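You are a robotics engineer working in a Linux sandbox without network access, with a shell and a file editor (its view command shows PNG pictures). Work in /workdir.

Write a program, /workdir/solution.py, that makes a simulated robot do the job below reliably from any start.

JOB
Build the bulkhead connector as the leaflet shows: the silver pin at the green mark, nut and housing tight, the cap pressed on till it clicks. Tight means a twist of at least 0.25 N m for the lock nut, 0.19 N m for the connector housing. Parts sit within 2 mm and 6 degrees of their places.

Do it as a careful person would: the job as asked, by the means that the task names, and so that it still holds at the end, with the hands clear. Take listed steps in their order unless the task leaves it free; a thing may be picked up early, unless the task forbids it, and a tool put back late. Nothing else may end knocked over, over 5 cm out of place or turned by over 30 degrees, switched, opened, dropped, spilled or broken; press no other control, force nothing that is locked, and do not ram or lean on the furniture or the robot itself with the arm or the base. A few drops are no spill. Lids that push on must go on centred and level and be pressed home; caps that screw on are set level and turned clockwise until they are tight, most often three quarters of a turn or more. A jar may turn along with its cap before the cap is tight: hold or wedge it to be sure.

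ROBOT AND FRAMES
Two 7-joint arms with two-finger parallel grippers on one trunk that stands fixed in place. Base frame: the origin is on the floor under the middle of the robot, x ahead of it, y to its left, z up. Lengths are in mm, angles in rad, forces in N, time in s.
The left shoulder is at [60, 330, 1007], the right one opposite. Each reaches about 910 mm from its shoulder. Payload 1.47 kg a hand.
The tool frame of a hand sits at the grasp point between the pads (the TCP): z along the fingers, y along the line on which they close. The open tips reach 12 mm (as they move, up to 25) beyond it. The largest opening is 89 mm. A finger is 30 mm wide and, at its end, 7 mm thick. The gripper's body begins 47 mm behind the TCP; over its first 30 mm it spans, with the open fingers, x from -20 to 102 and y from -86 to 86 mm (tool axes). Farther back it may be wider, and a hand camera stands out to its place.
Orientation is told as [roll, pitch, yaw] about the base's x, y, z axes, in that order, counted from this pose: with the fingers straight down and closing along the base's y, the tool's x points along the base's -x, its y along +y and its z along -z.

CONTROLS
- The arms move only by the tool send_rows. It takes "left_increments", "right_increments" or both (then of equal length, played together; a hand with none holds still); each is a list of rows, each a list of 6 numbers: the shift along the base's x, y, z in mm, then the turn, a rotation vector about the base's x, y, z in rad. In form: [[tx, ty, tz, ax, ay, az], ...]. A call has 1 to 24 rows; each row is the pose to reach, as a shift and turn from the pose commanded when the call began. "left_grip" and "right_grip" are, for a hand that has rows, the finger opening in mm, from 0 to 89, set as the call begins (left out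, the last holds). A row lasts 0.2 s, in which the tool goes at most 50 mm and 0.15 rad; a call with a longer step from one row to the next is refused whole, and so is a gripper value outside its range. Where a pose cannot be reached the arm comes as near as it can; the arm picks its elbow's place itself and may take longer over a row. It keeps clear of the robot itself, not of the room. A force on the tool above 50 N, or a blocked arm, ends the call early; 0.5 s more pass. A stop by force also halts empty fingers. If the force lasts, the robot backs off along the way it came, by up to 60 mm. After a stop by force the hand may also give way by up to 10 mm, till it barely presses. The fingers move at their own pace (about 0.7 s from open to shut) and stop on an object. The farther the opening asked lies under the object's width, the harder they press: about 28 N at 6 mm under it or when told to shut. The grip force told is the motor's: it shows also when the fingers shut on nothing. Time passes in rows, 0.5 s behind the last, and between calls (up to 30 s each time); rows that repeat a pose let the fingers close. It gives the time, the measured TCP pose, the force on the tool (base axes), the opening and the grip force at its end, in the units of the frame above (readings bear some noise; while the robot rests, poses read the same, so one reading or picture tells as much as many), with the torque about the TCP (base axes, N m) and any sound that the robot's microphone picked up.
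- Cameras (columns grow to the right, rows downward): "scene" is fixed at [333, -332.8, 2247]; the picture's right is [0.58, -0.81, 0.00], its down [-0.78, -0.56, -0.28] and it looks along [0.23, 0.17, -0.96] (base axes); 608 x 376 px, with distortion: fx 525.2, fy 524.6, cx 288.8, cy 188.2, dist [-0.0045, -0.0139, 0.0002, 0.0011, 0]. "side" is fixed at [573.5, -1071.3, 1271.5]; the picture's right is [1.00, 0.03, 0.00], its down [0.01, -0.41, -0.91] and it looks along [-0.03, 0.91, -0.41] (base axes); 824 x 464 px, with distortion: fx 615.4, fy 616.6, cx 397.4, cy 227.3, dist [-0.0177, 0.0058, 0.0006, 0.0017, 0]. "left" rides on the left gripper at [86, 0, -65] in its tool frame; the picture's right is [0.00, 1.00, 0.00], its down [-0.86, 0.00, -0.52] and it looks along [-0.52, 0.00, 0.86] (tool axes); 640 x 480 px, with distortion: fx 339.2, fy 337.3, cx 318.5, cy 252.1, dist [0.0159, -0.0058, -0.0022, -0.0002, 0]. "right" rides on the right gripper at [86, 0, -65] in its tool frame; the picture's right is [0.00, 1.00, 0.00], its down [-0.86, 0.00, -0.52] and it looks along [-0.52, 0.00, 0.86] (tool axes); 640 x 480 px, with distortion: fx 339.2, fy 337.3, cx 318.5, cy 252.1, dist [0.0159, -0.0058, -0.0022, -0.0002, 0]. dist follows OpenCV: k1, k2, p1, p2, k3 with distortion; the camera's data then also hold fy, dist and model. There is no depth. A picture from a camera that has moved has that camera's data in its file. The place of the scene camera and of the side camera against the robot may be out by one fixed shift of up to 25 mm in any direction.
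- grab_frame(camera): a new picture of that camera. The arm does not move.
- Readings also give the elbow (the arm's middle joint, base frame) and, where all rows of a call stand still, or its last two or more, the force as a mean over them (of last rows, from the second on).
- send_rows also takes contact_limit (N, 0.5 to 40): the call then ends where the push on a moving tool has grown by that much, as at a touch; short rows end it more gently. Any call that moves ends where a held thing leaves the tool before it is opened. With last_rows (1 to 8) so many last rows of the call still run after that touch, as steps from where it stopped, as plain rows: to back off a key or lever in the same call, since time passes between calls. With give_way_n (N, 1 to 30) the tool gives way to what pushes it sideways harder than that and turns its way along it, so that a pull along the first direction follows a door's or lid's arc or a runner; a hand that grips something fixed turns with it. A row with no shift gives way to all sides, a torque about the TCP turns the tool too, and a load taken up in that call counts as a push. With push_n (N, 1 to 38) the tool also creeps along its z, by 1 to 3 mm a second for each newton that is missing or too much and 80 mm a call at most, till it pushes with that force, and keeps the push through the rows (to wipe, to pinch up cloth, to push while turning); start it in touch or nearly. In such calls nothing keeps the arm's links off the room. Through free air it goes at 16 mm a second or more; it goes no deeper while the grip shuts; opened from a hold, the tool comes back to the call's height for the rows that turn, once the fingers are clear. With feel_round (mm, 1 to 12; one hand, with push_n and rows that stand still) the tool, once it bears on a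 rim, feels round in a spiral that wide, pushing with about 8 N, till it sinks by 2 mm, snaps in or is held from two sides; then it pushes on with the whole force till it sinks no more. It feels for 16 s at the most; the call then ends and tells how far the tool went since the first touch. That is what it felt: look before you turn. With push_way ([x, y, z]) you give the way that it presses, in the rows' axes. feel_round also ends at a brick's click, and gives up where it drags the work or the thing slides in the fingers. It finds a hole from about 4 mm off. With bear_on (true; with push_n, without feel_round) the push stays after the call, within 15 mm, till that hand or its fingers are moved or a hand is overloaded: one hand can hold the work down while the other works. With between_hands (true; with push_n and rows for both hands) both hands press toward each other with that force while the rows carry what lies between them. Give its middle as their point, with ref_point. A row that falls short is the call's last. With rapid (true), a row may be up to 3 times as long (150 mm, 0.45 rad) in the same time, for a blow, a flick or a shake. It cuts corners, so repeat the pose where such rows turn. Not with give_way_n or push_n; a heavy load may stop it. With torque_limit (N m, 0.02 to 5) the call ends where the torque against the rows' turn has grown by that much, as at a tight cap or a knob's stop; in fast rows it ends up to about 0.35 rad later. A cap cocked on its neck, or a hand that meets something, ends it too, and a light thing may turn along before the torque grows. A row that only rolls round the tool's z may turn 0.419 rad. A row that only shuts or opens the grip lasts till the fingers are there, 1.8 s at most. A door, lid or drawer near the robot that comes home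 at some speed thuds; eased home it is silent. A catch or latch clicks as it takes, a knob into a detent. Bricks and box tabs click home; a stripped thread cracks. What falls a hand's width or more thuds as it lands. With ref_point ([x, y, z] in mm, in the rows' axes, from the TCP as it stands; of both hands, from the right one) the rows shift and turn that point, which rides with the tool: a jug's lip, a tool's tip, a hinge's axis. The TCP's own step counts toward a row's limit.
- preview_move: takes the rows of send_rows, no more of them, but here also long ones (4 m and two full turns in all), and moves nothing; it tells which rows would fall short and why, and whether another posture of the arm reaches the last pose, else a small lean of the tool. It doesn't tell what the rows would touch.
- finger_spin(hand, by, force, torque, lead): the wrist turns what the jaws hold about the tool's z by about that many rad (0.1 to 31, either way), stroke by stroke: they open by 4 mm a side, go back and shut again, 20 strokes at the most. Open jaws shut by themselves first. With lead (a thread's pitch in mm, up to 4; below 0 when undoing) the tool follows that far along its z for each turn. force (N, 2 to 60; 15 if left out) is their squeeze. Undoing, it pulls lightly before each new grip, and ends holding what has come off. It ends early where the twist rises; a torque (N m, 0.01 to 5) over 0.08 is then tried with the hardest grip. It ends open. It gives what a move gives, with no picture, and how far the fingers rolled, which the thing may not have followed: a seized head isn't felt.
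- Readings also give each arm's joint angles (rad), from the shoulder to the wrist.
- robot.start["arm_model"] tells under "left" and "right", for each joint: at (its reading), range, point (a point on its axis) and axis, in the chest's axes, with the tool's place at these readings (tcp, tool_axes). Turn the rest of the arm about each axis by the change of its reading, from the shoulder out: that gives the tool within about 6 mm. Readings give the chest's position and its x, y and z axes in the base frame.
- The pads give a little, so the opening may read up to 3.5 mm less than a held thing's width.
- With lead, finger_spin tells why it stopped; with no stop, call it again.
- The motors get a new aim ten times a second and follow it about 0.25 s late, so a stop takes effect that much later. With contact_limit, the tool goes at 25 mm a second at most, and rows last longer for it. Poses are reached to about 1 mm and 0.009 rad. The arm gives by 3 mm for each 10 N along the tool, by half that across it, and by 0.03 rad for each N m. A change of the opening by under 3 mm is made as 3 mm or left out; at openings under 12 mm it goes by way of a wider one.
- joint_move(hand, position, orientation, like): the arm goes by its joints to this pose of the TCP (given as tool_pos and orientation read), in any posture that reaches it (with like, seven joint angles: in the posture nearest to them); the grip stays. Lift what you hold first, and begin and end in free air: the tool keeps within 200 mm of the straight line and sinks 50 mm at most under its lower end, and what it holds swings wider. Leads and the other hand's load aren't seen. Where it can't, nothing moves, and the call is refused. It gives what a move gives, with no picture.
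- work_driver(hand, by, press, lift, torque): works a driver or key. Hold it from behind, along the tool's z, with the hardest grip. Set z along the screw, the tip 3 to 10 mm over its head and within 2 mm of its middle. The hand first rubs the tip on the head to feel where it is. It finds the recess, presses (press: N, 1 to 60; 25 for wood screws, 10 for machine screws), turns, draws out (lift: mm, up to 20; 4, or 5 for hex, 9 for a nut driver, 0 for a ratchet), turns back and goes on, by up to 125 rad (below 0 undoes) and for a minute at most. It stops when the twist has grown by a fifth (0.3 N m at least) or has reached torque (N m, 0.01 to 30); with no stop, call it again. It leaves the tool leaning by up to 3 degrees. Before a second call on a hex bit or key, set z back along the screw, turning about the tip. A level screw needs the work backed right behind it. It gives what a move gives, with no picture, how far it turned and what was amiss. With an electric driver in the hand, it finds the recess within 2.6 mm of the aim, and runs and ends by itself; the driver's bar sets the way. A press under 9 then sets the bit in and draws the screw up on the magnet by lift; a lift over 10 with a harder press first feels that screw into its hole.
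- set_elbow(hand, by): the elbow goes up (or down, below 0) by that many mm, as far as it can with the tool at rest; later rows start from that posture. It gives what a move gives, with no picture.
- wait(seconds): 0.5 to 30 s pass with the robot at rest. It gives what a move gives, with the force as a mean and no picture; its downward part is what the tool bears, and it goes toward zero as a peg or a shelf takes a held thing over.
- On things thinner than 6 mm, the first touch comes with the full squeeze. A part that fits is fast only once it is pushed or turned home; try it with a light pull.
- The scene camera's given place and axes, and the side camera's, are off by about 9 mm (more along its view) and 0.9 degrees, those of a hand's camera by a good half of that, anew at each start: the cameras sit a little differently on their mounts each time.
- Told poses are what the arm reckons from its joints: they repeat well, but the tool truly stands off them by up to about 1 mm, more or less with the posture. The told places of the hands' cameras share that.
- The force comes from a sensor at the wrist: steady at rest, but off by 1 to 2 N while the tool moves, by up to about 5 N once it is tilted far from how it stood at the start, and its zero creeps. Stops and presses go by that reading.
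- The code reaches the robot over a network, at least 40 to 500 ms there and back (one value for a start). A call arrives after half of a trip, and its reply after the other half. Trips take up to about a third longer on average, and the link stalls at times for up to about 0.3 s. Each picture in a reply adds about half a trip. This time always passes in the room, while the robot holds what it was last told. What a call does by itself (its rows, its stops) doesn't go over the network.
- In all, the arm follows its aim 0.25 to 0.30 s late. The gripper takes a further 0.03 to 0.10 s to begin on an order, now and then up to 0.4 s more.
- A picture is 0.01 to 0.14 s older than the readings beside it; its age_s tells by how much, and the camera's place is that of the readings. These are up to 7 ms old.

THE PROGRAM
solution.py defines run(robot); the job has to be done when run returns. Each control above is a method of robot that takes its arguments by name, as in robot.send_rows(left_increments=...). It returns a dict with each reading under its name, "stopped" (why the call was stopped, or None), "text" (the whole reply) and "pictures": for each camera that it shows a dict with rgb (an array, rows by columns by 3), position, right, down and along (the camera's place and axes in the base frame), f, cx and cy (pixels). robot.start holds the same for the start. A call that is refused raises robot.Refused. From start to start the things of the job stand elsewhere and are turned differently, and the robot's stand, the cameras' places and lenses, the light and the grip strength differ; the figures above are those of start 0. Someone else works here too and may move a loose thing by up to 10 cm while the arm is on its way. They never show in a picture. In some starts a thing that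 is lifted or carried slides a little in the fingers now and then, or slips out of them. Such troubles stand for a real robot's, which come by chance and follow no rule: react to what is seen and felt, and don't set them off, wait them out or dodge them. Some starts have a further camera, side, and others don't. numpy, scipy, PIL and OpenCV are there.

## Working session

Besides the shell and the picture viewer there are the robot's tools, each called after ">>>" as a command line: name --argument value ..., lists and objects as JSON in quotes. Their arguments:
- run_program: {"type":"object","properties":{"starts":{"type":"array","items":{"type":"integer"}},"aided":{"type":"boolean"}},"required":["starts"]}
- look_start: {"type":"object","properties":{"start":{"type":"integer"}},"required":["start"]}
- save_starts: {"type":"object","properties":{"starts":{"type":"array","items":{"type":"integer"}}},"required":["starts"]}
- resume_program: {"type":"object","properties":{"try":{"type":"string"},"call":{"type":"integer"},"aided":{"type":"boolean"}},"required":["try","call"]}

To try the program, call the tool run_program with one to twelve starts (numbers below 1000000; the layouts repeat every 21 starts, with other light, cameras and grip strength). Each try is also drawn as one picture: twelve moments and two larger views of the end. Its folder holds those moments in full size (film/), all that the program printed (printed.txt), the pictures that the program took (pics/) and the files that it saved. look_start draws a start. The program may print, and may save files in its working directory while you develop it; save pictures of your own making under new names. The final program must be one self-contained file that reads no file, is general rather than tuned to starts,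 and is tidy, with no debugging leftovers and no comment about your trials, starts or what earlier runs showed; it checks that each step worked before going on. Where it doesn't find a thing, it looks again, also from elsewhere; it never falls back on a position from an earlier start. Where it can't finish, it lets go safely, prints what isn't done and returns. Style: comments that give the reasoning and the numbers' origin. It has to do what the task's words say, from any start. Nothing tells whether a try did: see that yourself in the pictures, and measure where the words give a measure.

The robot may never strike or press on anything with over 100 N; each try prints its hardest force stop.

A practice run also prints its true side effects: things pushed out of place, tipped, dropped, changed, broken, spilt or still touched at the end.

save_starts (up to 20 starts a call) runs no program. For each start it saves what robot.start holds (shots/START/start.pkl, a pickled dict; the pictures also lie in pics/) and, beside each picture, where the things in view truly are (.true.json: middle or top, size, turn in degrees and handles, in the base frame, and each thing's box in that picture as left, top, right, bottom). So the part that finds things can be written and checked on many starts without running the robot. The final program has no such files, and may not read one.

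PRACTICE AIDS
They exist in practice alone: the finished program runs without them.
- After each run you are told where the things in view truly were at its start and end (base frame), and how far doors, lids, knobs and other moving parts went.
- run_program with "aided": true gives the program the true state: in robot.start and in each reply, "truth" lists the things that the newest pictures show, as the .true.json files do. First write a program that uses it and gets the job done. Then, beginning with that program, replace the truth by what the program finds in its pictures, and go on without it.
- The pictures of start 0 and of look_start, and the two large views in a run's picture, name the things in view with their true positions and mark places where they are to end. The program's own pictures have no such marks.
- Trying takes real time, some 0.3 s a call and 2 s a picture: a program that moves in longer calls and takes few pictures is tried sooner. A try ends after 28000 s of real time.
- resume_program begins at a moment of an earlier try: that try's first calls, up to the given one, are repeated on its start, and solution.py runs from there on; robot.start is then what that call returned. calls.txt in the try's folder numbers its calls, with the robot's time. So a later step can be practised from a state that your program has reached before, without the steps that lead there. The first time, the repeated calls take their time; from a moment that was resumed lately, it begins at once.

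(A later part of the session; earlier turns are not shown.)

```bash
cd /workdir && cat src/d_things.py src/e_find.py
```

```text
# ---------------------------------------------------------------------------------------------
# The things of the job. Sizes and colours were measured in close pictures, heights by touch.
# A thing's frame has its origin in the middle of its underside.
# ---------------------------------------------------------------------------------------------

BENCH = 740.0
BENCH_X, BENCH_Y = (480, 1020), (-660, 620)  # the part of the bench that is searched
PITCH_CIRCLE = 12.4  # radius on which the six pins stand
KEY = -90.0  # heading of the green mark in the fixture's frame when the two key flats meet
THREAD = 2.0  # pitch of the barrel's thread

# The fixture's frame has x pointing away from the barrel's key flat, which faces the robot.
PLATE = Shape((0, 0, 1), 80, [rectangle(44, 44, 23.6), rectangle(32.35, 32.35, 23.6, inward=True)])
FLANGE = Shape((0, 1, 0), 50, [circle(2.0, 24, True, corner[:2])
                               for corner in lattice([-25.8, 25.8], [-25.8, 25.8], [0])])
SLOTS = lattice([-20, 20], [-36, 0, 36], [4])  # where the pins' feet stand in the rack
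RACK = Shape((1, 0, -0.3), 50, [rectangle(38, 54, 29)] + [circle(3.7, 29, True, slot[:2]) for slot in SLOTS])


def six_holes(radius, height):
    return [circle(radius, height, True, PITCH_CIRCLE * level(a)[:2]) for a in range(0, 360, 60)]


@dataclass(eq=False)
class Part:
    """A loose part. Heights are those of its underside above the bench."""
    name: str
    shape: Shape
    paint: tuple  # colour of its top face
    face: float  # a radius at which the top face shows that colour all round
    bite: float  # how far above its underside the fingers' lowest corner grips it
    mouth: float  # height at which it meets what it goes onto or into
    rest: float  # height at which it then comes to rest
    start: float = 0.0  # height at which it lies ready
    period: float = 0.0  # it fits again when turned by this much; 0 if the turn does not matter
    floor: float = 0.0  # the fingers must stay above this height while they set it in
    pinch: float = 0.0  # thickness of its wall or shaft, if it is held by that
    squeeze: float = 7.0  # how far under its width the fingers are told to shut; 6 gives full force
    waists: tuple = ()  # where along its axis it can be gripped if it has fallen over

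    @property
    def radius(self):
        return max(tube[1] for tube in self.shape.tubes)

    @property
    def height(self):
        return max(tube[3] for tube in self.shape.tubes)

    @property
    def width(self):
        return self.pinch or 2 * self.radius

    def cloud(self):
        """Points all over its outside."""
        return np.vstack([circle(outer, z)[::3, :3] for _, outer, low, high in self.shape.tubes
                          for z in span(low, high, 15)])

    def skin(self):
        """Points close together on its outer wall."""
        return np.vstack([circle(outer, z)[:, :3] for _, outer, low, high in self.shape.tubes
                          for z in span(low + 0.5, high - 0.5, 2.5)])

    def middle(self, pose):
        return pose.apply(self.height / 2 * UP)


def pin_shape(length):
    """The flat end of a pin and the cone on its collar mirror the ceiling light."""
    return Shape((0.5, 0.5, 0), 90, [circle(1.7, length)],
                 [(0, 2.75, 0, 47), (0, 4.3, 47, 49), (0, 2.75, 49, length - 1)])


GASKET = Part("gasket", Shape((-0.5, -0.5, 0), 60, [], [(25, 29.1, 0, 4)]),
              (32, 34, 38), 27, bite=0.3, mouth=45, rest=24, start=14, floor=45.5, pinch=4)
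NUT = Part("lock nut", Shape((1, 0, -0.3), 35, [circle(25.3, 9, True)], [(0, 28.6, 0, 9)]),
           (108, 121, 138), 27, bite=1.5, mouth=45, rest=36)
LOWER = Part("lower insert", Shape((0, 1, 0), 80, six_holes(3.0, 30), [(0, 21.1, 0, 31)], flat=18.5),
             (218, 233, 236), 4, bite=18, mouth=45, rest=24, period=360, floor=46, waists=(16, 23))
EARTH = Part("silver pin", pin_shape(86), (150, 160, 180), 0, bite=55, mouth=55, rest=7, floor=95, pinch=5.5,
             waists=(72, 24))
GOLD = [replace(EARTH, name="gold pin", shape=pin_shape(83), paint=(115, 92, 38)) for _ in range(5)]
SEAL = Part("seal disc", Shape((1, 0, -0.6), 100, six_holes(4.5, 9), [(0, 20.75, 0, 9)]),
            (205, 112, 45), 4, bite=1.5, mouth=93, rest=55, period=60, squeeze=4)
UPPER = Part("upper insert", Shape((-0.5, -0.5, 1), 60, six_holes(3.25, 14),
                                   [(0, 20.8, 0, 10), (0, 17.3, 10, 14)]),
             (47, 93, 212), 4, bite=1.5, mouth=93, rest=64, period=60)
HOUSING = Part("housing", Shape((0.5, 0.5, -0.7), 40, [circle(23.85, 60), circle(21.7, 60, True)],
                                [(0, 27.9, 0, 36), (0, 23.7, 36, 60)]),
               (92, 105, 76), 22.7, bite=15, mouth=93, rest=44, waists=(20, 30))
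RING = Part("coding ring", Shape((1, -1, 0), 90, [circle(24.15, 10, True)], [(0, 27.6, 0, 10)]),
            (150, 49, 55), 25.8, bite=1.5, mouth=98, rest=74)
CAP = Part("cap", Shape((0.5, 0.5, -1), 120, [], [(0, 27.55, 0, 15)]),
           (210, 210, 62), 15, bite=2.5, mouth=98, rest=89)
PINS = (EARTH, *GOLD)
LOOSE = (GASKET, NUT, LOWER, SEAL, UPPER, HOUSING, RING, CAP)
WHITE_PLATE = (195, 203, 215)
GREY_RACK = (165, 175, 182)


# ---------------------------------------------------------------------------------------------
# Finding things in a picture
# ---------------------------------------------------------------------------------------------

def likeness(colours, paint):
    """From 0 to 1: how near colours come to a paint, in hue strictly and in brightness loosely."""
    paint, total = np.array(paint, float), colours.sum(axis=-1, keepdims=True) + 1.0
    hue = paint / paint.sum()
    allowed = 0.045 + 0.3 * np.linalg.norm(hue - 1 / 3)  # strong colours vary more
    off_hue = np.linalg.norm(colours / total - hue, axis=-1) / allowed
    off_light = np.log(total[..., 0] / paint.sum()) / (11 * allowed)
    return np.exp(-off_hue ** 2 - off_light ** 4)


def painted(view, points, paint):
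    """The mean likeness to a paint of those points that the picture shows."""
    shown = points[view.shows(points)]
    return likeness(view.colours(shown), paint).mean() if len(shown) else 0.0


def likely_places(view, height, paint, on, off, count=4, cell=2.0):
    """Places where the picture, laid onto a level plane, has the paint at the points on and not at off."""
    xs, ys = span(*BENCH_X, cell), span(*BENCH_Y, cell)
    grid = np.stack(np.meshgrid(xs, ys, [height], indexing="ij"), -1)[:, :, 0]
    shown, colours = view.shows(grid), view.colours(grid)
    reach = int(np.abs(off[:, :2]).max() / cell) + 2
    kernel = np.zeros((2 * reach + 1,) * 2, np.float32)
    for points, weight in ((on, 1.0), (off, -1.0)):
        np.add.at(kernel, tuple(np.round(points[:, :2] / cell).astype(int).T + reach), weight / len(points))
    score = cv2.filter2D((likeness(colours, paint) * shown).astype(np.float32), -1, kernel)
    # Things lie on the mat, unlike their pictures on the leaflet.
    mat = (likeness(colours, MAT) * shown).astype(np.float32)
    window = (2 * reach + 25,) * 2
    score *= cv2.blur(mat, window) > 0.2 * cv2.blur(shown.astype(np.float32), window)
    peaks = (score == ndimage.maximum_filter(score, 25)) & (score > 0.08)
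    return grid[peaks][np.argsort(-score[peaks])[:count]]


def around(pose, reach, step, turns=(0,)):
    """The pose itself first, then level shifts and turns of it."""
    shifts = lattice(span(-reach, reach, step), span(-reach, reach, step), [0])
    return [pose] + [Pose(pose.at + shift, axes) for axes in [spin(turn) @ pose.axes for turn in turns]
                     for shift in shifts]


def find_block(view, shape, paint, on, off):
    """The fixture's plate or the rack: both are bolted down roughly square to the bench."""
    found = []
    for place in likely_places(view, BENCH + on[0, 2], paint, on, off):
        pose = Pose(np.r_[place[:2], BENCH])
        pose = best_pose(view, shape, around(pose, 9, 3, range(-24, 25, 4)), width=3)
        pose, support = fit([view], shape, pose, (3, 3, 8, 0.5, 0.5, 3))
        if support > 0.6 and view.shows(pose.apply(on)).all():
            found.append((support, pose))
    return max(found, key=lambda item: item[0], default=(0, None))


def find_plate(view):
    return find_block(view, PLATE, WHITE_PLATE, rectangle(38, 38, 23.6)[:, :3],
                      np.vstack([rectangle(50, 50, 23.6), rectangle(27, 27, 23.6)])[:, :3])


def find_rack(view):
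    return find_block(view, RACK, GREY_RACK, rectangle(33, 49, 29)[:, :3], rectangle(46, 74, 29)[:, :3])


def with_mark(view, pose):
    """The lower insert's pose turned by whole holes so that x points to its green mark, or None."""
    poses = [Pose(pose.at, pose.axes @ spin(turn)) for turn in range(0, 360, 60)]
    mark = lattice([16.5, 18], span(-5, 5, 1), [LOWER.height])
    green = np.array([view.colours(p.apply(mark)).mean(axis=0) @ [-0.5, 1, -0.5] for p in poses])
    second, most = np.sort(green - np.median(green))[-2:]
    return poses[np.argmax(green)] if most > max(15, 2 * second) else None


def face_points(part, beyond=0.0):
    return circle(part.face + beyond, part.height)[:, :3]


def check_part(view, part, pose, reach):
    """The part's true pose if it lies within reach of this one, and how well it shows there."""
    turns = range(-30, 30, 6) if part.period else (0,)
    for step in (max(reach / 8, 1.5), 1.5):
        pose = best_pose(view, part.shape, around(pose, reach, step, turns), width=0.8 * step)
        reach = step
    if part is LOWER:
        pose = with_mark(view, pose)
        if pose is None:
            return 0.0, None
    pose, support = fit([view], part.shape, pose, (3, 3, 0.01, 0.01, 0.01, 5 if part.period else 0.01))
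    face = pose.apply(face_points(part))
    if support < 0.4 or view.shows(face).mean() < 0.7 or painted(view, face, part.paint) < 0.25:
        return 0.0, None
    return support * view.shows(face).mean(), pose


def find_part(view, part, height, allowed=lambda place: True):
    """The best sighting of a part that lies at this height, anywhere in the picture."""
    beyond = part.radius + 6 - part.face
    on = face_points(part) if part.face > 10 else np.vstack([face_points(part), face_points(part, 14)])
    found = [check_part(view, part, Pose(np.r_[place[:2], height]), 8 + 0.3 * part.height)
             for place in likely_places(view, height + part.height, part.paint, on, face_points(part, beyond))
             if allowed(place)]
    return max(found, key=lambda item: item[0], default=(0, None))
```

```bash
cd /workdir && cat src/e_gone.py src/f_arm.py src/g_plan.py
```

```text
# ---------------------------------------------------------------------------------------------
# Finding a part that has fallen, however it has come to lie
# ---------------------------------------------------------------------------------------------

def hue_of(colours):
    return colours / (np.sum(colours, axis=-1, keepdims=True) + 1.0)


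class Evidence:
    """For each pixel of a view: 1 if a part seems to show there, -1 if not, 0 if there is no telling.

    It shows where the colour suits it and, given an earlier view from the same place, has changed.
    Around the doubtful points other things may have that colour or explain the change."""

    def __init__(self, view, part, doubtful, before=None):
        rgb = cv2.GaussianBlur(view.rgb, (0, 0), 0.6)
        off_part, off_mat = (np.linalg.norm(hue_of(rgb) - hue_of(np.array(paint)), axis=-1)
                             for paint in (part.paint, MAT))
        suits = np.clip((np.minimum(2 * off_mat, 0.16) - off_part) / 0.04, -1, 1)
        if part is GASKET:  # black has no hue to speak of
            suits = np.clip((50 - rgb.max(axis=-1)) / 8, -1, 1)
        shows = suits if before is None else np.minimum(suits, self._changed(view, rgb, before))
        doubt = np.zeros(rgb.shape[:2], np.uint8)
        doubtful = doubtful[view.inside(view.project(doubtful))]
        for pixel, depth in zip(view.project(doubtful), view.camera.inverse().apply(doubtful)[:, 2]):
            cv2.circle(doubt, tuple(pixel.astype(int)), int(5 * view.lens[0, 0] / max(depth, 50)), 1, -1)
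        self.view = view
        self.image = (np.where(doubt, np.minimum(suits, 0), shows) * view.free).astype(np.float32)
        self.image[[0, -1]] = self.image[:, [0, -1]] = 0

    @staticmethod
    def _changed(view, rgb, before):
        corners = view.camera.at * [1, 1, 0] + lattice([-150, 150], [-150, 150], [BENCH + 10])
        warp = cv2.getPerspectiveTransform(*(v.project(corners).astype(np.float32) for v in (before, view)))
        old = cv2.warpPerspective(cv2.GaussianBlur(before.rgb, (0, 0), 0.6), warp, tuple(view.size))
        near = np.ones((3, 3), np.uint8)  # the two pictures agree to a pixel
        ratio = np.maximum((rgb + 20) / (cv2.dilate(old, near) + 20), (cv2.erode(old, near) + 20) / (rgb + 20))
        return np.clip((ratio.max(axis=-1) - 1.15) / 0.07, -1, 1)


def backing(evidence, points, images=None):
    """How strongly all views together speak for each of these points."""
    images = images or [each.image for each in evidence]
    return sum(each.view.sample(image, each.view.project(points)) for each, image in zip(evidence, images))


def evolve(evidence, part, middles, turns, spreads):
    """Improve a crowd of poses by chance steps of shrinking size (mm). Gives them best first."""
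    chance = np.random.default_rng(0)
    skin = part.skin - part.height / 2 * UP
    skin = skin[chance.permutation(len(skin))[:150]]
    size = np.linalg.norm(skin, axis=1).max()
    for spread in spreads:
        images = [cv2.GaussianBlur(each.image, (0, 0), 0.5 + 0.25 * spread) for each in evidence]
        points = middles[:, None] + skin @ turns.as_matrix().transpose(0, 2, 1)
        sunk = np.maximum(BENCH - points[..., 2].min(axis=1), 0)
        scores = backing(evidence, points, images).mean(axis=1) - 0.05 * sunk
        best = np.argsort(-scores)[:40]
        middles, turns, scores = middles[best], turns[best], scores[best]
        parents = np.tile(np.arange(len(best)), 12)
        steps = spread * chance.normal(size=(len(parents), 6)) * chance.uniform(size=(len(parents), 1))
        steps[:len(best)] = 0
        middles, turns = middles[parents] + steps[:, :3], Rotation.from_rotvec(steps[:, 3:] / size) * turns[parents]
    axes = turns[0].as_matrix()
    return scores[0], Pose(middles[0] - part.height / 2 * axes[:, 2], axes)


def find_fallen(evidence, part, near=None):
    """The pose that the views speak for most, and how strongly; anywhere, or near a place."""
    places = (lattice(span(*BENCH_X, 5), span(*BENCH_Y, 5), BENCH + span(3, 63, 10)) if near is None
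              else near + lattice(*[span(-45, 45, 3)] * 3))
    places = places[np.argsort(-backing(evidence, places.reshape(-1, 1, 3)[:, 0]))[:300]]
    chance = np.random.default_rng(0)
    turns = Rotation.from_quat(chance.normal(size=(4000, 4)))
    middles = chance.choice(places, 4000) - turns.apply(chance.choice(part.skin, 4000) - part.height / 2 * UP)
    return evolve(evidence, part, middles, turns, np.geomspace(10, 0.4, 30))


# ---------------------------------------------------------------------------------------------
# One arm
# ---------------------------------------------------------------------------------------------

class Stuck(Exception):
    """The job cannot go on."""


class Missed(Exception):
    """This attempt at a part has failed and the hand is empty: look again and start over."""


# Lengths taken from the robot's arm model: shoulder to elbow, elbow to wrist, the wrist's
# sideways offset and from there to the TCP; the forearm's own axis is 12.75 degrees steeper.
UPPER_ARM, FOREARM, WRIST_OFFSET, HAND_LENGTH, FOREARM_BEND = 297.7, 351.2, 76.0, 246.0, 12.75
ROLL = 120.0  # the wrist rolls 150 degrees either way from pointing the camera outward
EASY_POSTURE = [0, 0.35, 0, 1.6, 0, 1.0, 0]  # elbow up, wrist in the middle of its ranges
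READ_AXES = np.diag([-1.0, 1.0, -1.0])  # the tool's axes at the orientation reading 0, 0, 0


class Arm:
    def __init__(self, robot, side):
        self.robot, self.side = robot, side
        self.sign = 1 if side == "left" else -1
        self.shoulder = np.array([60.0, 330.0 * self.sign, 1007.0])
        # So far out that the upper arm leans forward as it does at work; through the upright it may flip.
        self.parking = Pose(np.array([650.0, 470.0 * self.sign, 980.0]), hand_axes(0, 10))
        self.mount = CAMERA
        self.held = None  # (part, its pose in the tool frame)
        self.heard = set()
        self._note(robot.start)

    def _note(self, reply):
        self.reply = reply
        axes = Rotation.from_euler("xyz", reply[self.side + "_orientation"]).as_matrix() @ READ_AXES
        self.tool = Pose(np.array(reply[self.side + "_tool_pos"], float), axes)
        self.opening = reply[self.side + "_grip_width"]
        self.grip_force = reply[self.side + "_grip_force"]
        self.force = np.array(reply[self.side + "_ft_force"])
        self.twist = reply[self.side + "_moment"][2]  # positive while it resists a clockwise turn
        self.joints = reply[self.side + "_joint angles"]
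        self.heard |= {sound for sound in ("snap", "crack") if sound in reply["text"]}

    @property
    def flipped(self):
        """Shoulder or wrist have gone over into their mirror posture, in which they soon meet a stop."""
        return abs(self.joints[0]) > 1.9 or self.joints[5] < 0.05

    def outward(self, place):
        return heading_of(place - self.shoulder)

    def spare(self, tool):
        """The reach that is left at a pose in mm, or less than 0 if the pose is not to be used."""
        along = tool.axes[:, 2]
        offset = tool.at - HAND_LENGTH * along - self.shoulder
        wrist = offset - WRIST_OFFSET * unit(offset - (offset @ along) * along)
        reach = np.linalg.norm(wrist)
        if not 250 < reach < UPPER_ARM + FOREARM or tool.at[1] * self.sign < -200:
            return -1.0
        # If the hand comes in line with the forearm, the wrist flips over and loses its reach.
        bend = np.arccos((FOREARM ** 2 + reach ** 2 - UPPER_ARM ** 2) / (2 * FOREARM * reach))
        slope = np.arcsin(wrist[2] / reach) - bend - np.radians(FOREARM_BEND)
        forearm = np.cos(slope) * level(heading_of(wrist)) + np.sin(slope) * UP
        if forearm @ along > np.cos(np.radians(20)) or along[2] > forearm[2]:
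            return -1.0
        if abs(wrap(tool.yaw - self.outward(tool.at))) > ROLL + 1 or abs(tool.yaw) > 165:
            return -1.0
        return UPPER_ARM + FOREARM - reach

    def outlook(self, place, distance, turn=0.0, lean=31.0):
        """A pose in reach from which the camera aims at a place, as near the turn and lean as may be."""
        for share, change in itertools.product((1, 0.75, 0.5), sorted(range(-24, 25, 3), key=abs)):
            axes = hand_axes(self.outward(place) + share * turn, lean + change)
            tool = Pose(place - axes @ self.mount.apply(distance * UP), axes)
            if self.spare(tool) > 20:
                return tool
        return None

    def look(self):
        picture = self.robot.grab_frame(camera=self.side)["pictures"][self.side]
        return View(picture, self)

    def follow(self, poses, opening=None, **options):
        """Go through these poses, one a row. True unless a limit stopped the arm."""
        if opening is not None:
            options[self.side + "_grip"] = float(np.clip(opening, 0, WIDE_OPEN))
        start = self.tool
        for first in range(0, len(poses), 22):
            batch = poses[first:first + 22]
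            options[self.side + "_increments"] = [
                np.r_[pose.at - start.at, rotvec(pose.axes @ start.axes.T)].tolist() for pose in batch]
            self._note(self.robot.send_rows(**options))
            if self.reply["stopped"]:
                return False
            start = batch[-1]
        return True

    def glide(self, *goals, opening=None):
        """Straight moves through free air that ease in and out, so that no corner is cut."""
        poses, start = [], self.tool
        for goal in goals:
            turn = abs(goal.yaw - start.yaw) + abs(goal.tilt - start.tilt) + start.angle_to(goal)
            # The middle row is 1.6 times the mean, and must stay under 50 mm and 0.15 rad.
            rows = int(max(start.distance_to(goal) / 28, turn / 9, 1.5 * np.cbrt(start.distance_to(goal)))) + 1
            poses += [start.toward(goal, (1 - np.cos(np.pi * row / rows)) / 2) for row in range(1, rows + 1)]
            start = goal
        return self.follow(poses + [start], opening) and self.tool.distance_to(start) < 6

    def lower(self, goal, limit, step=1.5):
        """Creep straight down onto a pose. True if it got there, False if it touched something."""
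        heights = span(0, max(self.tool.at[2] - goal.at[2], 0.1), step)[-2::-1]
        return self.follow([goal.shifted(height * UP) for height in heights], contact_limit=limit)

    def rise(self, height):
        return self.glide(self.tool.shifted(height * UP))

    def grip(self, opening):
        self.follow([self.tool], opening)

    def unwind(self):
        """Go to the parking place by the joints, which takes them away from their stops. True if it can."""
        orientation = Rotation.from_matrix(self.parking.axes @ READ_AXES).as_euler("xyz")
        try:
            self._note(self.robot.joint_move(hand=self.side, position=self.parking.at.tolist(),
                                             orientation=orientation.tolist(), like=EASY_POSTURE))
        except self.robot.Refused:
            return False
        return True


# ---------------------------------------------------------------------------------------------
# Keeping clear of things, and choosing how to take them
# ---------------------------------------------------------------------------------------------

@dataclass
class Block:
    """Something in the way: an upright box with rounded corners that stands on the bench."""
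    pose: Pose
    half: tuple
    radius: float
    top: float

    def beside(self, points):
        local = np.abs(self.pose.inverse().apply(points)[:, :2]) - self.half
        return np.linalg.norm(np.maximum(local, 0), axis=1) - self.radius

    def points(self):
        """Points all through it."""
        grid = self.pose.apply(lattice(*(span(-half - self.radius, half + self.radius, 4) for half in self.half), [0]))
        grid = grid[self.beside(grid) < 1, :2]
        return np.vstack([np.c_[grid, np.full(len(grid), z)] for z in span(BENCH, self.top, 8)])

    def distance(self, points):
        return np.hypot(np.maximum(self.beside(points), 0), np.maximum(points[:, 2] - self.top, 0)).min()


def block_of(part, pose):
    axis = pose.axes[:, 2]
    return Block(Pose(part.middle(pose), spin(heading_of(axis))), (part.height / 2 * np.hypot(*axis[:2]), 0),
                 part.radius, pose.apply(part.cloud)[:, 2].max())


def clearance(points, blocks):
    return min((block.distance(points) for block in blocks), default=np.inf)


def lift_needed(points, blocks, margin):
    """How far these points must rise to pass over everything by the margin."""
    tops = np.full(len(points), BENCH)
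    for block in blocks:
        near = block.beside(points) < margin
        tops[near] = np.maximum(tops[near], block.top)
    return np.max(tops + margin - points[:, 2])


@dataclass
class Grasp:
    """A way to hold a part, and the pose in which it is to arrive."""
    arm: Arm
    part: Part
    hold: Pose  # the tool in the part's frame
    target: Pose
    gap: float = 7.0  # between each open finger and the part

    @property
    def opening(self):
        return round(self.part.width + 2 * self.gap)

    def room(self, pose, blocks):
        """How far the open hand stays from other things. What the part lies on may be touched."""
        hand = (pose @ self.hold).apply(hand_points(self.opening))
        ground = pose.apply(self.part.cloud)[:, 2].min() + 2
        if lift_needed(hand, [block for block in blocks if block.top < ground], 0) > 3:
            return 0.0
        return clearance(hand, [block for block in blocks if block.top >= ground])


def pinching(part, corner, heading, lean):
    """The tool's pose when the fingers, shut on a part, reach lowest at this place."""
    axes = hand_axes(heading, lean)
    return Pose(corner - axes @ [-np.copysign(PAD, lean), 0, tip_reach(part.width)], axes)


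def holds(arm, part, source):
    """Ways to hold a part as it lies: how awkward each is, and the tool in the part's frame."""
    if source.tilt > 45:  # on its side: across its axis, with the fingers down to below its middle
        axis = source.axes[:, 2]
        across = unit(np.cross(UP, axis))
        side = source.inverse() @ Pose(source.at, np.column_stack([axis, across, np.cross(axis, across)]))
        depth = min(part.width / 2 - 1, 9)
        for along, heading, lean in itertools.product(part.waists, (0, 180), (-30, 0, 19, 45, 60)):
            yield (lean / 40) ** 2, side @ pinching(part, np.array([along, 0, -depth]), heading, lean)
        return
    for lean, off in itertools.product((6, 12, 19, 25, 31, 38, 45), range(-120, 121, 10)):
        heading = arm.outward(source.at) + off - source.yaw
        if part is LOWER and abs(wrap(heading, 180)) < 33:
            continue  # a pad that lands on or beside the key flat would turn it in the fingers
        if part is GASKET and lean < 19:
            continue  # only the corner of a finger fits into its curve
        # Leaning fingers reach lowest with one corner. That goes just behind the part's axis, so
        # that the pads still cover about two thirds of the height that upright ones would.
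        behind = min(0.35 * (part.height - part.bite) / np.tan(np.radians(lean)), 13)
        corner = part.bite * UP - behind * level(heading)
        if part is GASKET:  # it would fold if squeezed across, so it is pinched by its wall
            corner = corner + part.face * level(heading + 90 * arm.sign)
        yield ((lean - 19) / 11) ** 2, pinching(part, corner, heading, lean)


def strain(arm, tool):
    """What it costs to work at a pose: little with reach to spare and the wrist near its middle."""
    spare = min(arm.spare(tool), arm.spare(tool.shifted(70 * UP)))
    if spare < 10:
        return np.inf
    return (wrap(tool.yaw - arm.outward(tool.at)) / 70) ** 2 + (max(45 - spare, 0) / 15) ** 2


def choose_grasp(arms, part, source, target, period, at_source, at_target):
    """The easiest clear way to carry a part to a target that may be turned by whole periods, or None."""
    options = []
    for arm in arms:
        for cost, hold in holds(arm, part, source):
            cost += strain(arm, source @ hold)
            heading = (target @ hold).yaw
            for aside in (0, 40, -40, 75, -75, 110, -110) if cost < np.inf else ():
                turn = arm.outward(target.at) + aside - heading
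                if period:
                    turn -= wrap(turn, period)
                elif part in PINS:  # along or across the pitch circle, so that no miss ends in the next hole
                    turn += wrap(target.yaw - heading - turn, 90)
                turned = Pose(target.at, spin(turn) @ target.axes)
                options.append((cost + strain(arm, turned @ hold), Grasp(arm, part, hold, turned)))
    best, least = None, np.inf
    for cost, grasp in sorted(options, key=lambda option: option[0]):
        if cost >= least:
            break
        for gap in (4.5,) if part is GASKET else (7.0, 4.0):
            grasp = replace(grasp, gap=gap)
            room = min(grasp.room(source, at_source), grasp.room(grasp.target, at_target))
            total = cost + (max(9 - room, 0) / 3) ** 2 + (7 - gap) / 3
            if room > 1.5 and total < least:
                best, least = grasp, total
    return best
```

```bash
cd /workdir && cat src/h_bench.py
```

```text
# ---------------------------------------------------------------------------------------------
# The bench: what stands where, and moving about above it
# ---------------------------------------------------------------------------------------------

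# Places to look down on. The first four cover the bench; the rest show what fingers or tall
# things hid from there.
LOOKOUTS = [(700, 350), (700, 100), (700, -150), (700, -400),
            (620, -480), (800, -280), (600, -230), (820, -30), (580, 20), (800, 230), (600, 260), (680, 470)]
# Views of the plate for calibration: distance, turn, lean, and how far beside it the camera aims.
PLATE_VIEWS = [(230, 0, 25, 90), (215, 70, 22, 0), (225, 0, 4, 0), (215, -70, 22, 0), (230, 0, 25, -90)]


def on_bench(pose):
    """The pose without the tilt and the height that a fit may have given it."""
    return Pose(np.r_[pose.at[:2], BENCH], spin(pose.yaw))


class Bench:
    def __init__(self, robot):
        self.arms = [Arm(robot, side) for side in ("left", "right")]
        self.fixture = self.shell = self.rack = self.stand = None
        self.lying = {}  # part that is not yet mounted -> its pose
        self.built = 45.0  # height of the connector so far

    def nearer_arm(self, place):
        return min(self.arms, key=lambda arm: np.linalg.norm(place - arm.shoulder))

    def blocks(self, but=None, connector=True):
        """Everything in the way, but for one part and, if so wished, the connector."""
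        if self.stand is None:  # nothing is known yet: stay above the tallest thing, a pin in the rack
            return [Block(Pose(np.zeros(3)), (2000, 2000), 0, BENCH + 90)]
        blocks = [Block(self.fixture, (44, 64), 6, BENCH + 24),
                  Block(self.rack, (35, 63), 3, BENCH + 8), Block(self.rack, (35, 51), 3, BENCH + 29),
                  Block(self.stand, (34, 48), 3, BENCH + 8), Block(self.stand, (34, 17), 3, BENCH + 14)]
        blocks += [Block(self.fixture, (0, 0), 29, BENCH + self.built)] * connector
        return blocks + [block_of(part, pose) for part, pose in self.lying.items() if part is not but]

    def safe_height(self, arm, tool, opening=0):
        """The lowest height of the TCP at which the hand and what it holds clear everything here."""
        cloud = hand_points(round(max(arm.opening, opening)))
        if arm.held:
            cloud = np.vstack([cloud, arm.held[1].apply(arm.held[0].cloud)])
        return tool.at[2] + lift_needed(tool.apply(cloud), self.blocks(), 12)

    def travel(self, arm, goal, opening=None):
        """Straight up, across no higher than need be, and straight down to the goal."""
        for other in self.arms:
            if other is not arm and other.tool.distance_to(other.parking) > 20:
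                self.park(other)
        for _ in range(3):
            way = 1 + arm.tool.distance_to(goal) + 2 * abs(goal.yaw - arm.tool.yaw)
            height = max(self.safe_height(arm, arm.tool.toward(goal, share), opening or 0)
                         for share in span(0, 1, 15 / way))
            risen = arm.tool.at[2] > height - 1 or arm.rise(height - arm.tool.at[2])
            stops = [goal.shifted((height - goal.at[2]) * UP)] if goal.at[2] < height - 1 else []
            arrived = risen and arm.glide(*stops, goal, opening=opening) and not arm.flipped
            self.check_hold(arm)
            if arrived:
                return
            self.park(arm)  # and start afresh from there
            arm.unwind()
        raise Stuck(f"the {arm.side} arm does not get to {np.round(goal.at)}")

    def park(self, arm):
        height = max(self.safe_height(arm, arm.tool.toward(arm.parking, share)) for share in span(0, 1, 0.04))
        if height > arm.tool.at[2]:
            arm.rise(height - arm.tool.at[2])
        if not arm.glide(arm.parking) or arm.flipped:
            arm.unwind()

    def check_hold(self, arm):
        """Notice a part that has left the fingers: they then shut further."""
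        if arm.held:
            part = arm.held[0]
            if arm.opening < max(part.width - part.squeeze, 0) + 1 and arm.grip_force < 3 or arm.opening < 2:
                arm.held = None
                raise Missed(f"the {part.name} slipped out of the fingers")

    def look_at(self, place, distance, arm=None, turn=0.0, lean=31.0, opening=WIDE_OPEN):
        arm = arm or self.nearer_arm(place)
        tool = arm.outlook(place, distance, turn, lean)
        if tool is None:
            return None
        self.travel(arm, tool.shifted(max(self.safe_height(arm, tool, opening) - tool.at[2], 0) * UP), opening)
        return arm.look()

    def overviews(self, lookouts):
        """Pictures of the bench, each taken only when it is asked for."""
        for x, y in lookouts:
            place = np.array([x, y, BENCH])
            arm = self.nearer_arm(place)
            view = self.look_at(place, 400, arm, turn=-arm.outward(place))
            if view:
                yield view

    def survey(self):
        """Calibrate both cameras, then find the fixture, the rack with its pins and all loose parts."""
        for arm in self.arms:
            if not arm.unwind():
                self.park(arm)
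                arm.unwind()
        views = list(self.overviews(LOOKOUTS[:4]))
        self.fixture = self.shell = self.best_sighting(find_plate, views, "fixture")
        for arm in self.arms:
            self.calibrate(arm)
        self.rack = self.best_sighting(find_rack, views, "pin rack")
        for part in LOOSE:
            self.lying[part] = self.best_sighting(lambda view: self.find(view, part), views, part.name)
        self.read_rack()
        self.stand = Pose(self.lying[GASKET].at, self.fixture.axes)

    def best_sighting(self, find, views, name):
        """The best-borne-out find in the pictures; with none, more are taken and added."""
        found = max(map(find, views), key=lambda item: item[0])[1]
        more = self.overviews(LOOKOUTS[len(views):])
        while found is None:
            views.append(next(more, None))
            if views[-1] is None:
                raise Stuck(f"the {name} is nowhere to be seen")
            found = find(views[-1])[1]
        return found

    def find(self, view, part):
        def off_fixture(place):
            return np.hypot(*(place - self.fixture.at)[:2]) > 45

        return find_part(view, part, BENCH + part.start, off_fixture)

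    def calibrate(self, arm):
        """Find how the camera really sits on the hand, from several views of the white plate."""
        traces = []
        for distance, turn, lean, aside in PLATE_VIEWS:
            place = self.fixture.at + 24 * UP + aside * level(arm.outward(self.fixture.at) + 90)
            view = self.look_at(place, distance, arm, turn, lean)
            if view:
                pose = best_pose(view, PLATE, around(self.fixture, 27, 3), width=3)
                pose, support = fit([view], PLATE, pose, (5, 5, 10, 1, 1, 2))
                traces += [Trace(view, PLATE, pose, 2)] * bool(support > 0.5)
        if len(traces) < 4:
            raise Stuck(f"the {arm.side} camera does not show the fixture clearly")

        def plate(values):
            return nudged(self.fixture, np.r_[values[6:9], 0, 0, values[9]])

        def misses(values):
            arm.mount = nudged(CAMERA, values[:6])
            return np.concatenate([trace.misses(nudged(plate(values), error))
                                   for trace, error in zip(traces, values[10:].reshape(-1, 6))])

        # Unknown are the camera's mount, the plate's place and the arm's own small error at each view.
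        slack = np.array([5, 5, 5, 0.5, 0.5, 0.5] + [15, 15, 0.3, 2] + [0.3, 0.3, 0.3, 0.1, 0.1, 0.1] * len(traces))
        self.fixture = on_bench(self.fixture)
        rough = least_squares(lambda scaled: np.r_[misses(scaled * slack), scaled], 0 * slack).x * slack
        values = adjust(misses, slack, rough)
        if np.median(np.abs(misses(values))) > 0.6:
            raise Stuck(f"the {arm.side} camera cannot be calibrated")
        self.fixture = self.shell = on_bench(plate(values))

    def anchor(self, view, arm):
        """Measure fixture and shell anew in this picture, so that the arm's own errors drop out."""
        clouds = [self.shell.apply(np.vstack([circle(28, z)[:, :3] for z in (24, self.built)]))]
        if arm.held:
            clouds.append((view.tool @ arm.held[1]).apply(arm.held[0].cloud))
        view = view.without(*clouds)
        seat = self.fixture.inverse() @ self.shell
        fixture, support = fit([view], PLATE, self.fixture, (2, 2, 0.3, 0.01, 0.01, 0.7), reaches=(5, 2, 1.5))
        if support > 0.5:
            self.fixture = on_bench(fixture)
        # The shell has a millimetre of play in the fixture.
        shell, support = fit([view], FLANGE, self.fixture @ seat, (0.5, 0.5, 0.01, 0.01, 0.01, 0.7), reaches=(2, 1.5))
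        self.shell = on_bench(shell) if support > 0.5 else self.fixture @ seat

    def read_rack(self):
        """Tell the silver pin from the gold ones."""
        for lean in (10, 22, 0):  # seen aslant, each pin shows its length
            view = self.look_at(self.rack.at + 50 * UP, 190, lean=lean)
            if view is None:
                continue
            rack = best_pose(view, RACK, around(on_bench(self.rack), 12, 2), 2)
            rack, support = fit([view], RACK, rack, (3, 3, 0.3, 0.01, 0.01, 2))
            shaft = lattice([0], [0], span(30, 75, 2))
            gold = np.array([painted(view, rack.apply(slot + shaft), GOLD[0].paint) for slot in SLOTS])
            least, second = np.sort(gold)[:2]
            if support > 0.5 and least < 0.5 * second and second > 0.2:
                self.rack, self.lying[EARTH] = on_bench(rack), Pose(rack.apply(SLOTS[np.argmin(gold)]))
                others = sorted(rack.apply(np.delete(SLOTS, np.argmin(gold), 0)),
                                key=lambda place: np.linalg.norm(place - self.fixture.at))
                self.lying.update(zip(GOLD, map(Pose, others)))
                return
        raise Stuck("the silver pin cannot be told from the gold ones")

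    def resight(self, part, view):
        """Where a part is in a last picture from just above, or None if it has been moved."""
        last = self.lying[part]
        if part in PINS:  # it stands where its hole is
            rack, support = fit([view], RACK, self.rack, (2, 2, 0.3, 0.01, 0.01, 1))
            return Pose((rack @ self.rack.inverse() @ last).at, last.axes) if support > 0.4 else last
        pose = check_part(view, part, last, 8)[1]
        if pose is None or pose.distance_to(last) > 6:
            return None
        turn = wrap(pose.yaw - last.yaw, part.period or 360)
        return Pose(pose.at, spin(turn) @ last.axes) if abs(turn) < 10 else None

    def seek(self, part, last):
        """Find a part that is no longer where it was, first nearby and then all over the bench."""
        self.lying.pop(part, None)
        for view in self.overviews([np.clip(last[:2], (600, -520), (820, 480))] + LOOKOUTS):
            pose = self.find(view, part)[1]
            if pose:
                self.lying[part] = pose
                return
        raise Stuck(f"the {part.name} is lost")
```

```bash
cd /workdir && cat src/i_job.py src/j_run.py
```

```text
# ---------------------------------------------------------------------------------------------
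# The job
# ---------------------------------------------------------------------------------------------

HOVER = 12.0  # a part is checked this far above the connector
# Where to try when a part does not go in: along the heading (the direction that the fingers do
# not centre), across it, and turned (degrees).
NUDGES = [(0, 0, 0), (1, 0, 0), (-1, 0, 0), (0, 0, 3), (0, 0, -3), (0, 0.9, 0), (0, -0.9, 0), (2, 0, 0), (-2, 0, 0)]
# A pin that has swung in the fingers misses by much more. Only on the rack is there room to feel that far.
RACK_NUDGES = [(along, 0, 0) for along in sorted(span(-12.5, 12.5, 2.5), key=abs)]


class Job:
    def __init__(self, robot):
        self.bench = Bench(robot)
        self.core = Pose(np.zeros(3), spin(KEY))  # the lower insert's axis and green mark in the shell's frame

    # Taking and setting down

    def take(self, grasp):
        arm, part, bench = grasp.arm, grasp.part, self.bench
        source = bench.lying[part]
        over = (source.apply(part.cloud)[:, 2].max()
                - (source @ grasp.hold).apply(hand_points(grasp.opening))[:, 2].min())
        bench.travel(arm, (source @ grasp.hold).shifted((over + 22) * UP), grasp.opening)
        pose = bench.resight(part, arm.look())
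        if pose is None:
            raise Missed(f"the {part.name} is not where it was")
        goal = pose @ grasp.hold
        arm.glide(goal.shifted((over + 6) * UP))
        if pose.apply(part.cloud)[:, 2].max() < pose.at[2] + 6:
            # So thin a thing is squeezed out again unless the fingertips bear on what it lies on.
            arm.lower(goal.shifted(-3 * UP), 4, step=1)
            arm.follow([arm.tool.shifted(-UP)] * 2)
        else:
            arm.lower(goal, 5, step=2.5)
        if arm.tool.at[2] > goal.at[2] + 3:
            arm.rise(over + 22)
            raise Missed(f"the fingers touched something on their way to the {part.name}")
        arm.grip(part.width - part.squeeze)
        if abs(arm.opening - part.width + 1) > (2.5 if part.pinch else 4):
            arm.grip(grasp.opening)
            arm.rise(over + 22)
            raise Missed(f"the fingers did not close on the {part.name}")
        held = arm.tool.inverse() @ pose
        held.at[1] = grasp.hold.inverse().at[1]  # the fingers have pushed it into their middle
        arm.held = part, held
        del bench.lying[part]
        return pose

    def check_in_hand(self, arm, view):
        """Measure how the part sits in the fingers now; it may have slid between the pads."""
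        part, held = arm.held
        if part in PINS:  # the camera sees a pin nearly end on, and it mirrors what is around it
            return
        # The soft seal is an oval while it is held.
        squash = Pose(np.zeros(3), np.diag([1, min((arm.opening + 0.8) / part.width, 1) if part is SEAL else 1, 1]))
        believed, frame = view.tool @ squash @ held, spin(view.tool.yaw)
        pivot = held.inverse().apply([0, 0, tip_reach(part.width) - 4])
        loose = 4 if part is GASKET else 0.3  # held by its wall, it can sag and swing
        slack = (2, 0.2, 2, loose, 1.5, 2 if part.period else loose)
        slides = [nudged(believed, np.array([x, 0, z, 0, pitch, 0]), frame, pivot)
                  for x, z, pitch in lattice(span(-9, 9, 1.5), span(-10, 5, 1.5), span(-12, 12, 4))]
        slid = best_pose(view, part.shape, [believed] + slides, width=0.9)
        (pose, support), (other, more) = (fit([view], part.shape, start, slack, frame, pivot, reaches=(3, 2, 1.5))
                                          for start in (believed, slid))
        if more > support + 0.08:
            pose, support = other, more
        seen = view.tool.inverse() @ pose
        seen = Pose(seen.at, rot(rotvec(seen.axes)))
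        # One picture is good to about 3 mm in depth and 4 degrees; within that the grip is the better guide.
        if support > 0.3 and (part is GASKET or seen.distance_to(held) > 3.5 or seen.angle_to(held) > 4.5):
            arm.held = part, seen

    def feel_in(self, arm, goal, within, nudges):
        """Lower the held part onto a pose, trying beside it if it stops more than so far above."""
        part, held = arm.held
        for along, across, turn in nudges:
            if turn and not part.period:
                continue
            tool = Pose(goal.at + spin(arm.tool.yaw) @ [along, across, 0], spin(turn) @ goal.axes) @ held.inverse()
            arm.rise(3 * bool(along or across or turn))
            arm.glide(Pose(np.r_[tool.at[:2], arm.tool.at[2]], tool.axes))
            arm.lower(tool, 6)
            self.bench.check_hold(arm)
            if arm.tool.at[2] < tool.at[2] + within:
                arm.grip(part.width + 10)
                arm.held = None
                return True
        return False

    def insert(self, arm, seat):
        """Bring the held part to its seat (in the shell's frame, at bench height). True if it went in."""
        part, bench = arm.held[0], self.bench

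        def hovering():
            return (bench.shell @ seat).shifted((bench.built + HOVER) * UP) @ arm.held[1].inverse()

        for _ in range(2):
            bench.travel(arm, hovering())
            for _ in range(3):
                view = arm.look()
                self.check_in_hand(arm, view)
                bench.anchor(view, arm)
                if arm.tool.distance_to(hovering()) < 3 and arm.tool.angle_to(hovering()) < 2.5:
                    break
                bench.travel(arm, hovering())
            fingers = arm.held[1].inverse().apply(hand_points(round(arm.opening)))[:, 2].min()
            low = max(part.rest - 1.5, part.floor - fingers)
            if self.feel_in(arm, (bench.shell @ seat).shifted(low * UP), 3 if part in PINS else 4, NUDGES):
                bench.built = max(bench.built, part.rest + part.height)
                return True
        return False

    def set_down(self, arm, pose):
        """Put the held part down on the mat, or stand a pin in the rack."""
        part, bench = arm.held[0], self.bench
        racked = part in PINS and pose.tilt < 45
        bench.travel(arm, pose.shifted((45 if racked else 20) * UP) @ arm.held[1].inverse())
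        self.check_in_hand(arm, arm.look())
        if not (self.feel_in(arm, pose.shifted(9 * UP), 4, RACK_NUDGES) if racked
                else self.feel_in(arm, pose.shifted(-2 * UP), 16, NUDGES[:1])):
            raise Stuck(f"the {part.name} cannot be put down")
        bench.lying[part] = pose

    def plan(self, part, seat):
        """A grasp for the way to the connector, or else one to a free spot from where there is one."""
        bench, source = self.bench, self.bench.lying[part]
        blocks = bench.blocks(but=part)
        goal = (bench.shell @ seat).shifted(max(part.rest, part.floor - part.bite) * UP)

        def way_home(start):
            return choose_grasp(bench.arms, part, start, goal, part.period, blocks, bench.blocks(part, False))

        grasp = way_home(source)
        if grasp:
            return grasp, True
        spots = [spot for spot in lattice(span(560, 720, 20), span(-400, 400, 25), [BENCH])
                 if clearance(spot[None], blocks) > part.radius + 22]
        for spot in sorted(spots, key=lambda spot: np.linalg.norm(spot - source.at) + 2 * spot[0])[:25]:
            grasp = choose_grasp(bench.arms, part, source, Pose(spot), 0, blocks, blocks)
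            if grasp and way_home(grasp.target):
                return grasp, False
        raise Stuck(f"there is no clear way to take the {part.name}")

    def mount(self, part, seat):
        """Fetch a part and put it on the connector. Gives the arm that did it."""
        bench = self.bench
        for _ in range(10):
            grasp, home = self.plan(part, seat)
            try:
                source = self.take(grasp)
                if not home:
                    self.set_down(grasp.arm, grasp.target)
                elif self.insert(grasp.arm, Pose(seat.at, bench.shell.axes.T @ grasp.target.axes)):
                    return grasp.arm
                else:
                    print(f"the {part.name} does not go in; taking it afresh")
                    self.set_down(grasp.arm, source)
            except Missed as trouble:
                print(f"{trouble}; looking again")
                bench.seek(part, grasp.arm.tool.at)
        raise Stuck(f"the {part.name} could not be fitted")

    def inspect(self, part, seat, height, arm=None):
        """Where a part really sits on the connector, in the shell's frame, or None if it is not there."""
        bench = self.bench
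        arm = arm or bench.nearer_arm(bench.shell.at)
        view = bench.look_at(bench.shell.at + (height + part.height) * UP, 160, arm, lean=20)
        bench.anchor(view, arm)
        expected = (bench.shell @ seat).shifted(height * UP)
        if part in (NUT, RING):  # what they sit on stands out above them
            view = view.without(bench.shell.apply(circle(24, bench.built)[:, :3]))
        pose = best_pose(view, part.shape, [expected.shifted(up * UP) for up in span(0, 30, 1.5)])
        pose, support = fit([view], part.shape, pose, (0.4, 0.4, 4, 2, 2, 3 if part.period else 0.01))
        return bench.shell.inverse() @ pose if support > 0.4 else None

    def upright(self, arm, heading, tips, opening):
        """The tool straight down over the connector, its fingertips at this height."""
        place = self.bench.shell.at + (tips + tip_reach(opening)) * UP
        return Pose(place, hand_axes(arm.outward(place) + heading, 0))

    def press(self, part, force, heading=0.0):
        """Press a part down with the fingertips. Gives how far it still stands above its rest."""
        bench = self.bench
        arm = bench.nearer_arm(bench.shell.at)
        opening = 0 if part in (LOWER, CAP) else 2 * part.radius - (4 if part is GASKET else 6)
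        top = part.rest + part.height
        bench.travel(arm, self.upright(arm, heading, bench.built + 30, opening), opening)
        arm.glide(self.upright(arm, heading, bench.built + 10, opening))
        arm.lower(self.upright(arm, heading, top - 2, opening), 5, step=2)
        arm.follow([arm.tool] * 8, push_n=force)
        above = arm.tool.at[2] - self.upright(arm, heading, top, opening).at[2]
        # The arm's aim has sunk by 0.7 mm a newton. Spread fingers open, lest they take the part along.
        arm.glide(arm.tool.shifted((bench.built + 20 - top + 0.7 * force) * UP), opening=1.15 * opening)
        return above

    def tighten(self, part, tips, needed):
        """Screw a part down, fingertips at this height, until it bears the needed twist. Gives the turns."""
        arm = self.bench.nearer_arm(self.bench.shell.at)
        opening, stroke = part.width + 14, 2 * ROLL - 20

        def turned(angle):
            return self.upright(arm, ROLL - angle, tips - THREAD * angle / 360, part.width)

        self.bench.travel(arm, turned(0).shifted((self.bench.built + 30 - tips) * UP), opening)
        arm.glide(turned(0).shifted((part.rest + part.height + 5 - tips) * UP))
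        if not arm.lower(turned(0), 6, step=4):
            raise Stuck(f"the fingers cannot get round the {part.name}")
        for strokes in range(12):  # it takes four turns at most, that is seven strokes
            zero, peak, angle = arm.twist, 0.0, 0.0
            arm.grip(part.width - 12)
            while angle < stroke - 5 and peak < 1.2 * needed:
                # Rows of 0.1 rad: the twist then overshoots no further than the pads would slip anyway.
                if not arm.follow([turned(a) for a in span(angle, stroke, 5.7)[1:]], torque_limit=0.22):
                    peak = self.bear(arm, 1.55 * needed + zero) - zero
                angle = turned(0).yaw - arm.tool.yaw
            arm.grip(opening)
            if peak >= 1.2 * needed:
                arm.rise(self.bench.built + 14 - tips)
                return (strokes * stroke + angle) / 360
            arm.glide(turned(0))
        raise Stuck(f"the {part.name} does not get tight")

    def bear(self, arm, twist):
        """Turn on in small steps, reading the twist at rest, until it reaches this. Gives the highest."""
        peak = -np.inf
        for _ in range(10):
            arm.follow([Pose(arm.tool.at, spin(-1.7) @ arm.tool.axes)] * 3)
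            peak = max(peak, arm.twist)
            if peak > twist:
                break
        return peak

    # The steps of the leaflet

    def fit_part(self, part, seat=Pose(np.zeros(3))):
        """Mount a part and see that it sits; one that hangs too high is pressed home."""
        arm = self.mount(part, seat)
        for heading in (0, 90, 45, None):
            pose = self.inspect(part, seat, part.rest, arm)
            if pose and pose.at[2] < part.rest + 2.5 and pose.tilt < 4:
                return pose
            if heading is not None:
                self.press(part, 10, heading)
        raise Stuck(f"the {part.name} does not sit in its place")

    def gasket(self):
        """Dropped over the barrel, it tends to hang on the thread; it is pressed down all round."""
        self.mount(GASKET, Pose(np.zeros(3)))
        heights = [np.inf]
        for heading in (90, 0, 45, -45, 90, 0):
            heights.append(self.press(GASKET, 10, heading))
            if max(heights[-2:]) < 2:
                return
        raise Stuck("the gasket does not lie flat on the flange")

    def screw_on(self, part, tips, needed, home):
        """Set a threaded part on, tighten it, and see that it has run all the way down."""
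        self.fit_part(part)
        travel = THREAD * self.tighten(part, tips, needed)
        self.bench.built = max(self.bench.built - travel, home + part.height, 45)
        if part.rest - travel > home + 1:
            raise Stuck(f"the {part.name} has jammed on its thread")

    def nut(self):
        self.screw_on(NUT, 30.2, 0.25, 28)

    def lower_insert(self):
        pose = self.fit_part(LOWER, self.core)
        self.core = Pose(np.r_[pose.at[:2], 0], spin(pose.yaw))

    def hole(self, number):
        """A hole of the lower insert in the shell's frame; number 0 is at the green mark."""
        return self.core @ Pose(PITCH_CIRCLE * level(60 * number), spin(60 * number))

    def read_holes(self, arm):
        """What stands in each hole, seen from above. An empty hole is black."""
        bench = self.bench
        view = bench.look_at(bench.shell.at + EARTH.mouth * UP, 150, arm, lean=28)
        bench.anchor(view, arm)
        found = []
        for number in range(6):
            disc = (bench.shell @ self.hole(number)).apply(circle(1.5, EARTH.mouth)[:, :3])
            gold = painted(view, disc, GOLD[0].paint) > 0.35
            found.append("gold pin" if gold else "silver pin" if np.median(view.colours(disc)) > 65 else None)
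        return found

    def pins(self):
        found = [None] * 6
        for pin in PINS:
            # The holes nearest the robot come first, where they hide least from the camera.
            number = next(number for number in (0, 5, 4, 3, 1, 2) if not found[number])
            before, found = found, self.read_holes(self.mount(pin, self.hole(number)))
            if sum(map(bool, found)) != sum(map(bool, before)) + 1 or found[0] != EARTH.name:
                raise Stuck(f"a {pin.name} is not in its hole")

    def seal(self):
        self.fit_part(SEAL, self.core)

    def upper_insert(self):
        self.fit_part(UPPER, self.core)

    def housing(self):
        self.screw_on(HOUSING, 55, 0.19, 38)

    def ring(self):
        self.fit_part(RING)

    def cap(self):
        for arm in self.bench.arms:
            arm.heard.clear()
        self.fit_part(CAP)
        for force in (20, 28, 36):
            self.press(CAP, force)
            if any("snap" in arm.heard for arm in self.bench.arms):
                return
        raise Stuck("the cap does not click")


def run(robot):
    job = Job(robot)
    steps = [("finding the parts", job.bench.survey), ("gasket", job.gasket), ("lock nut", job.nut),
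             ("lower insert", job.lower_insert), ("pins", job.pins), ("seal disc", job.seal),
             ("upper insert", job.upper_insert), ("housing", job.housing), ("coding ring", job.ring),
             ("cap", job.cap)]
    try:
        while steps:
            steps[0][1]()
            steps.pop(0)
    except (Stuck, robot.Refused) as trouble:
        print(f"Stopped: {trouble}. Not done: {', '.join(name for name, _ in steps)}.")
    for arm in job.bench.arms:
        job.bench.park(arm)
```

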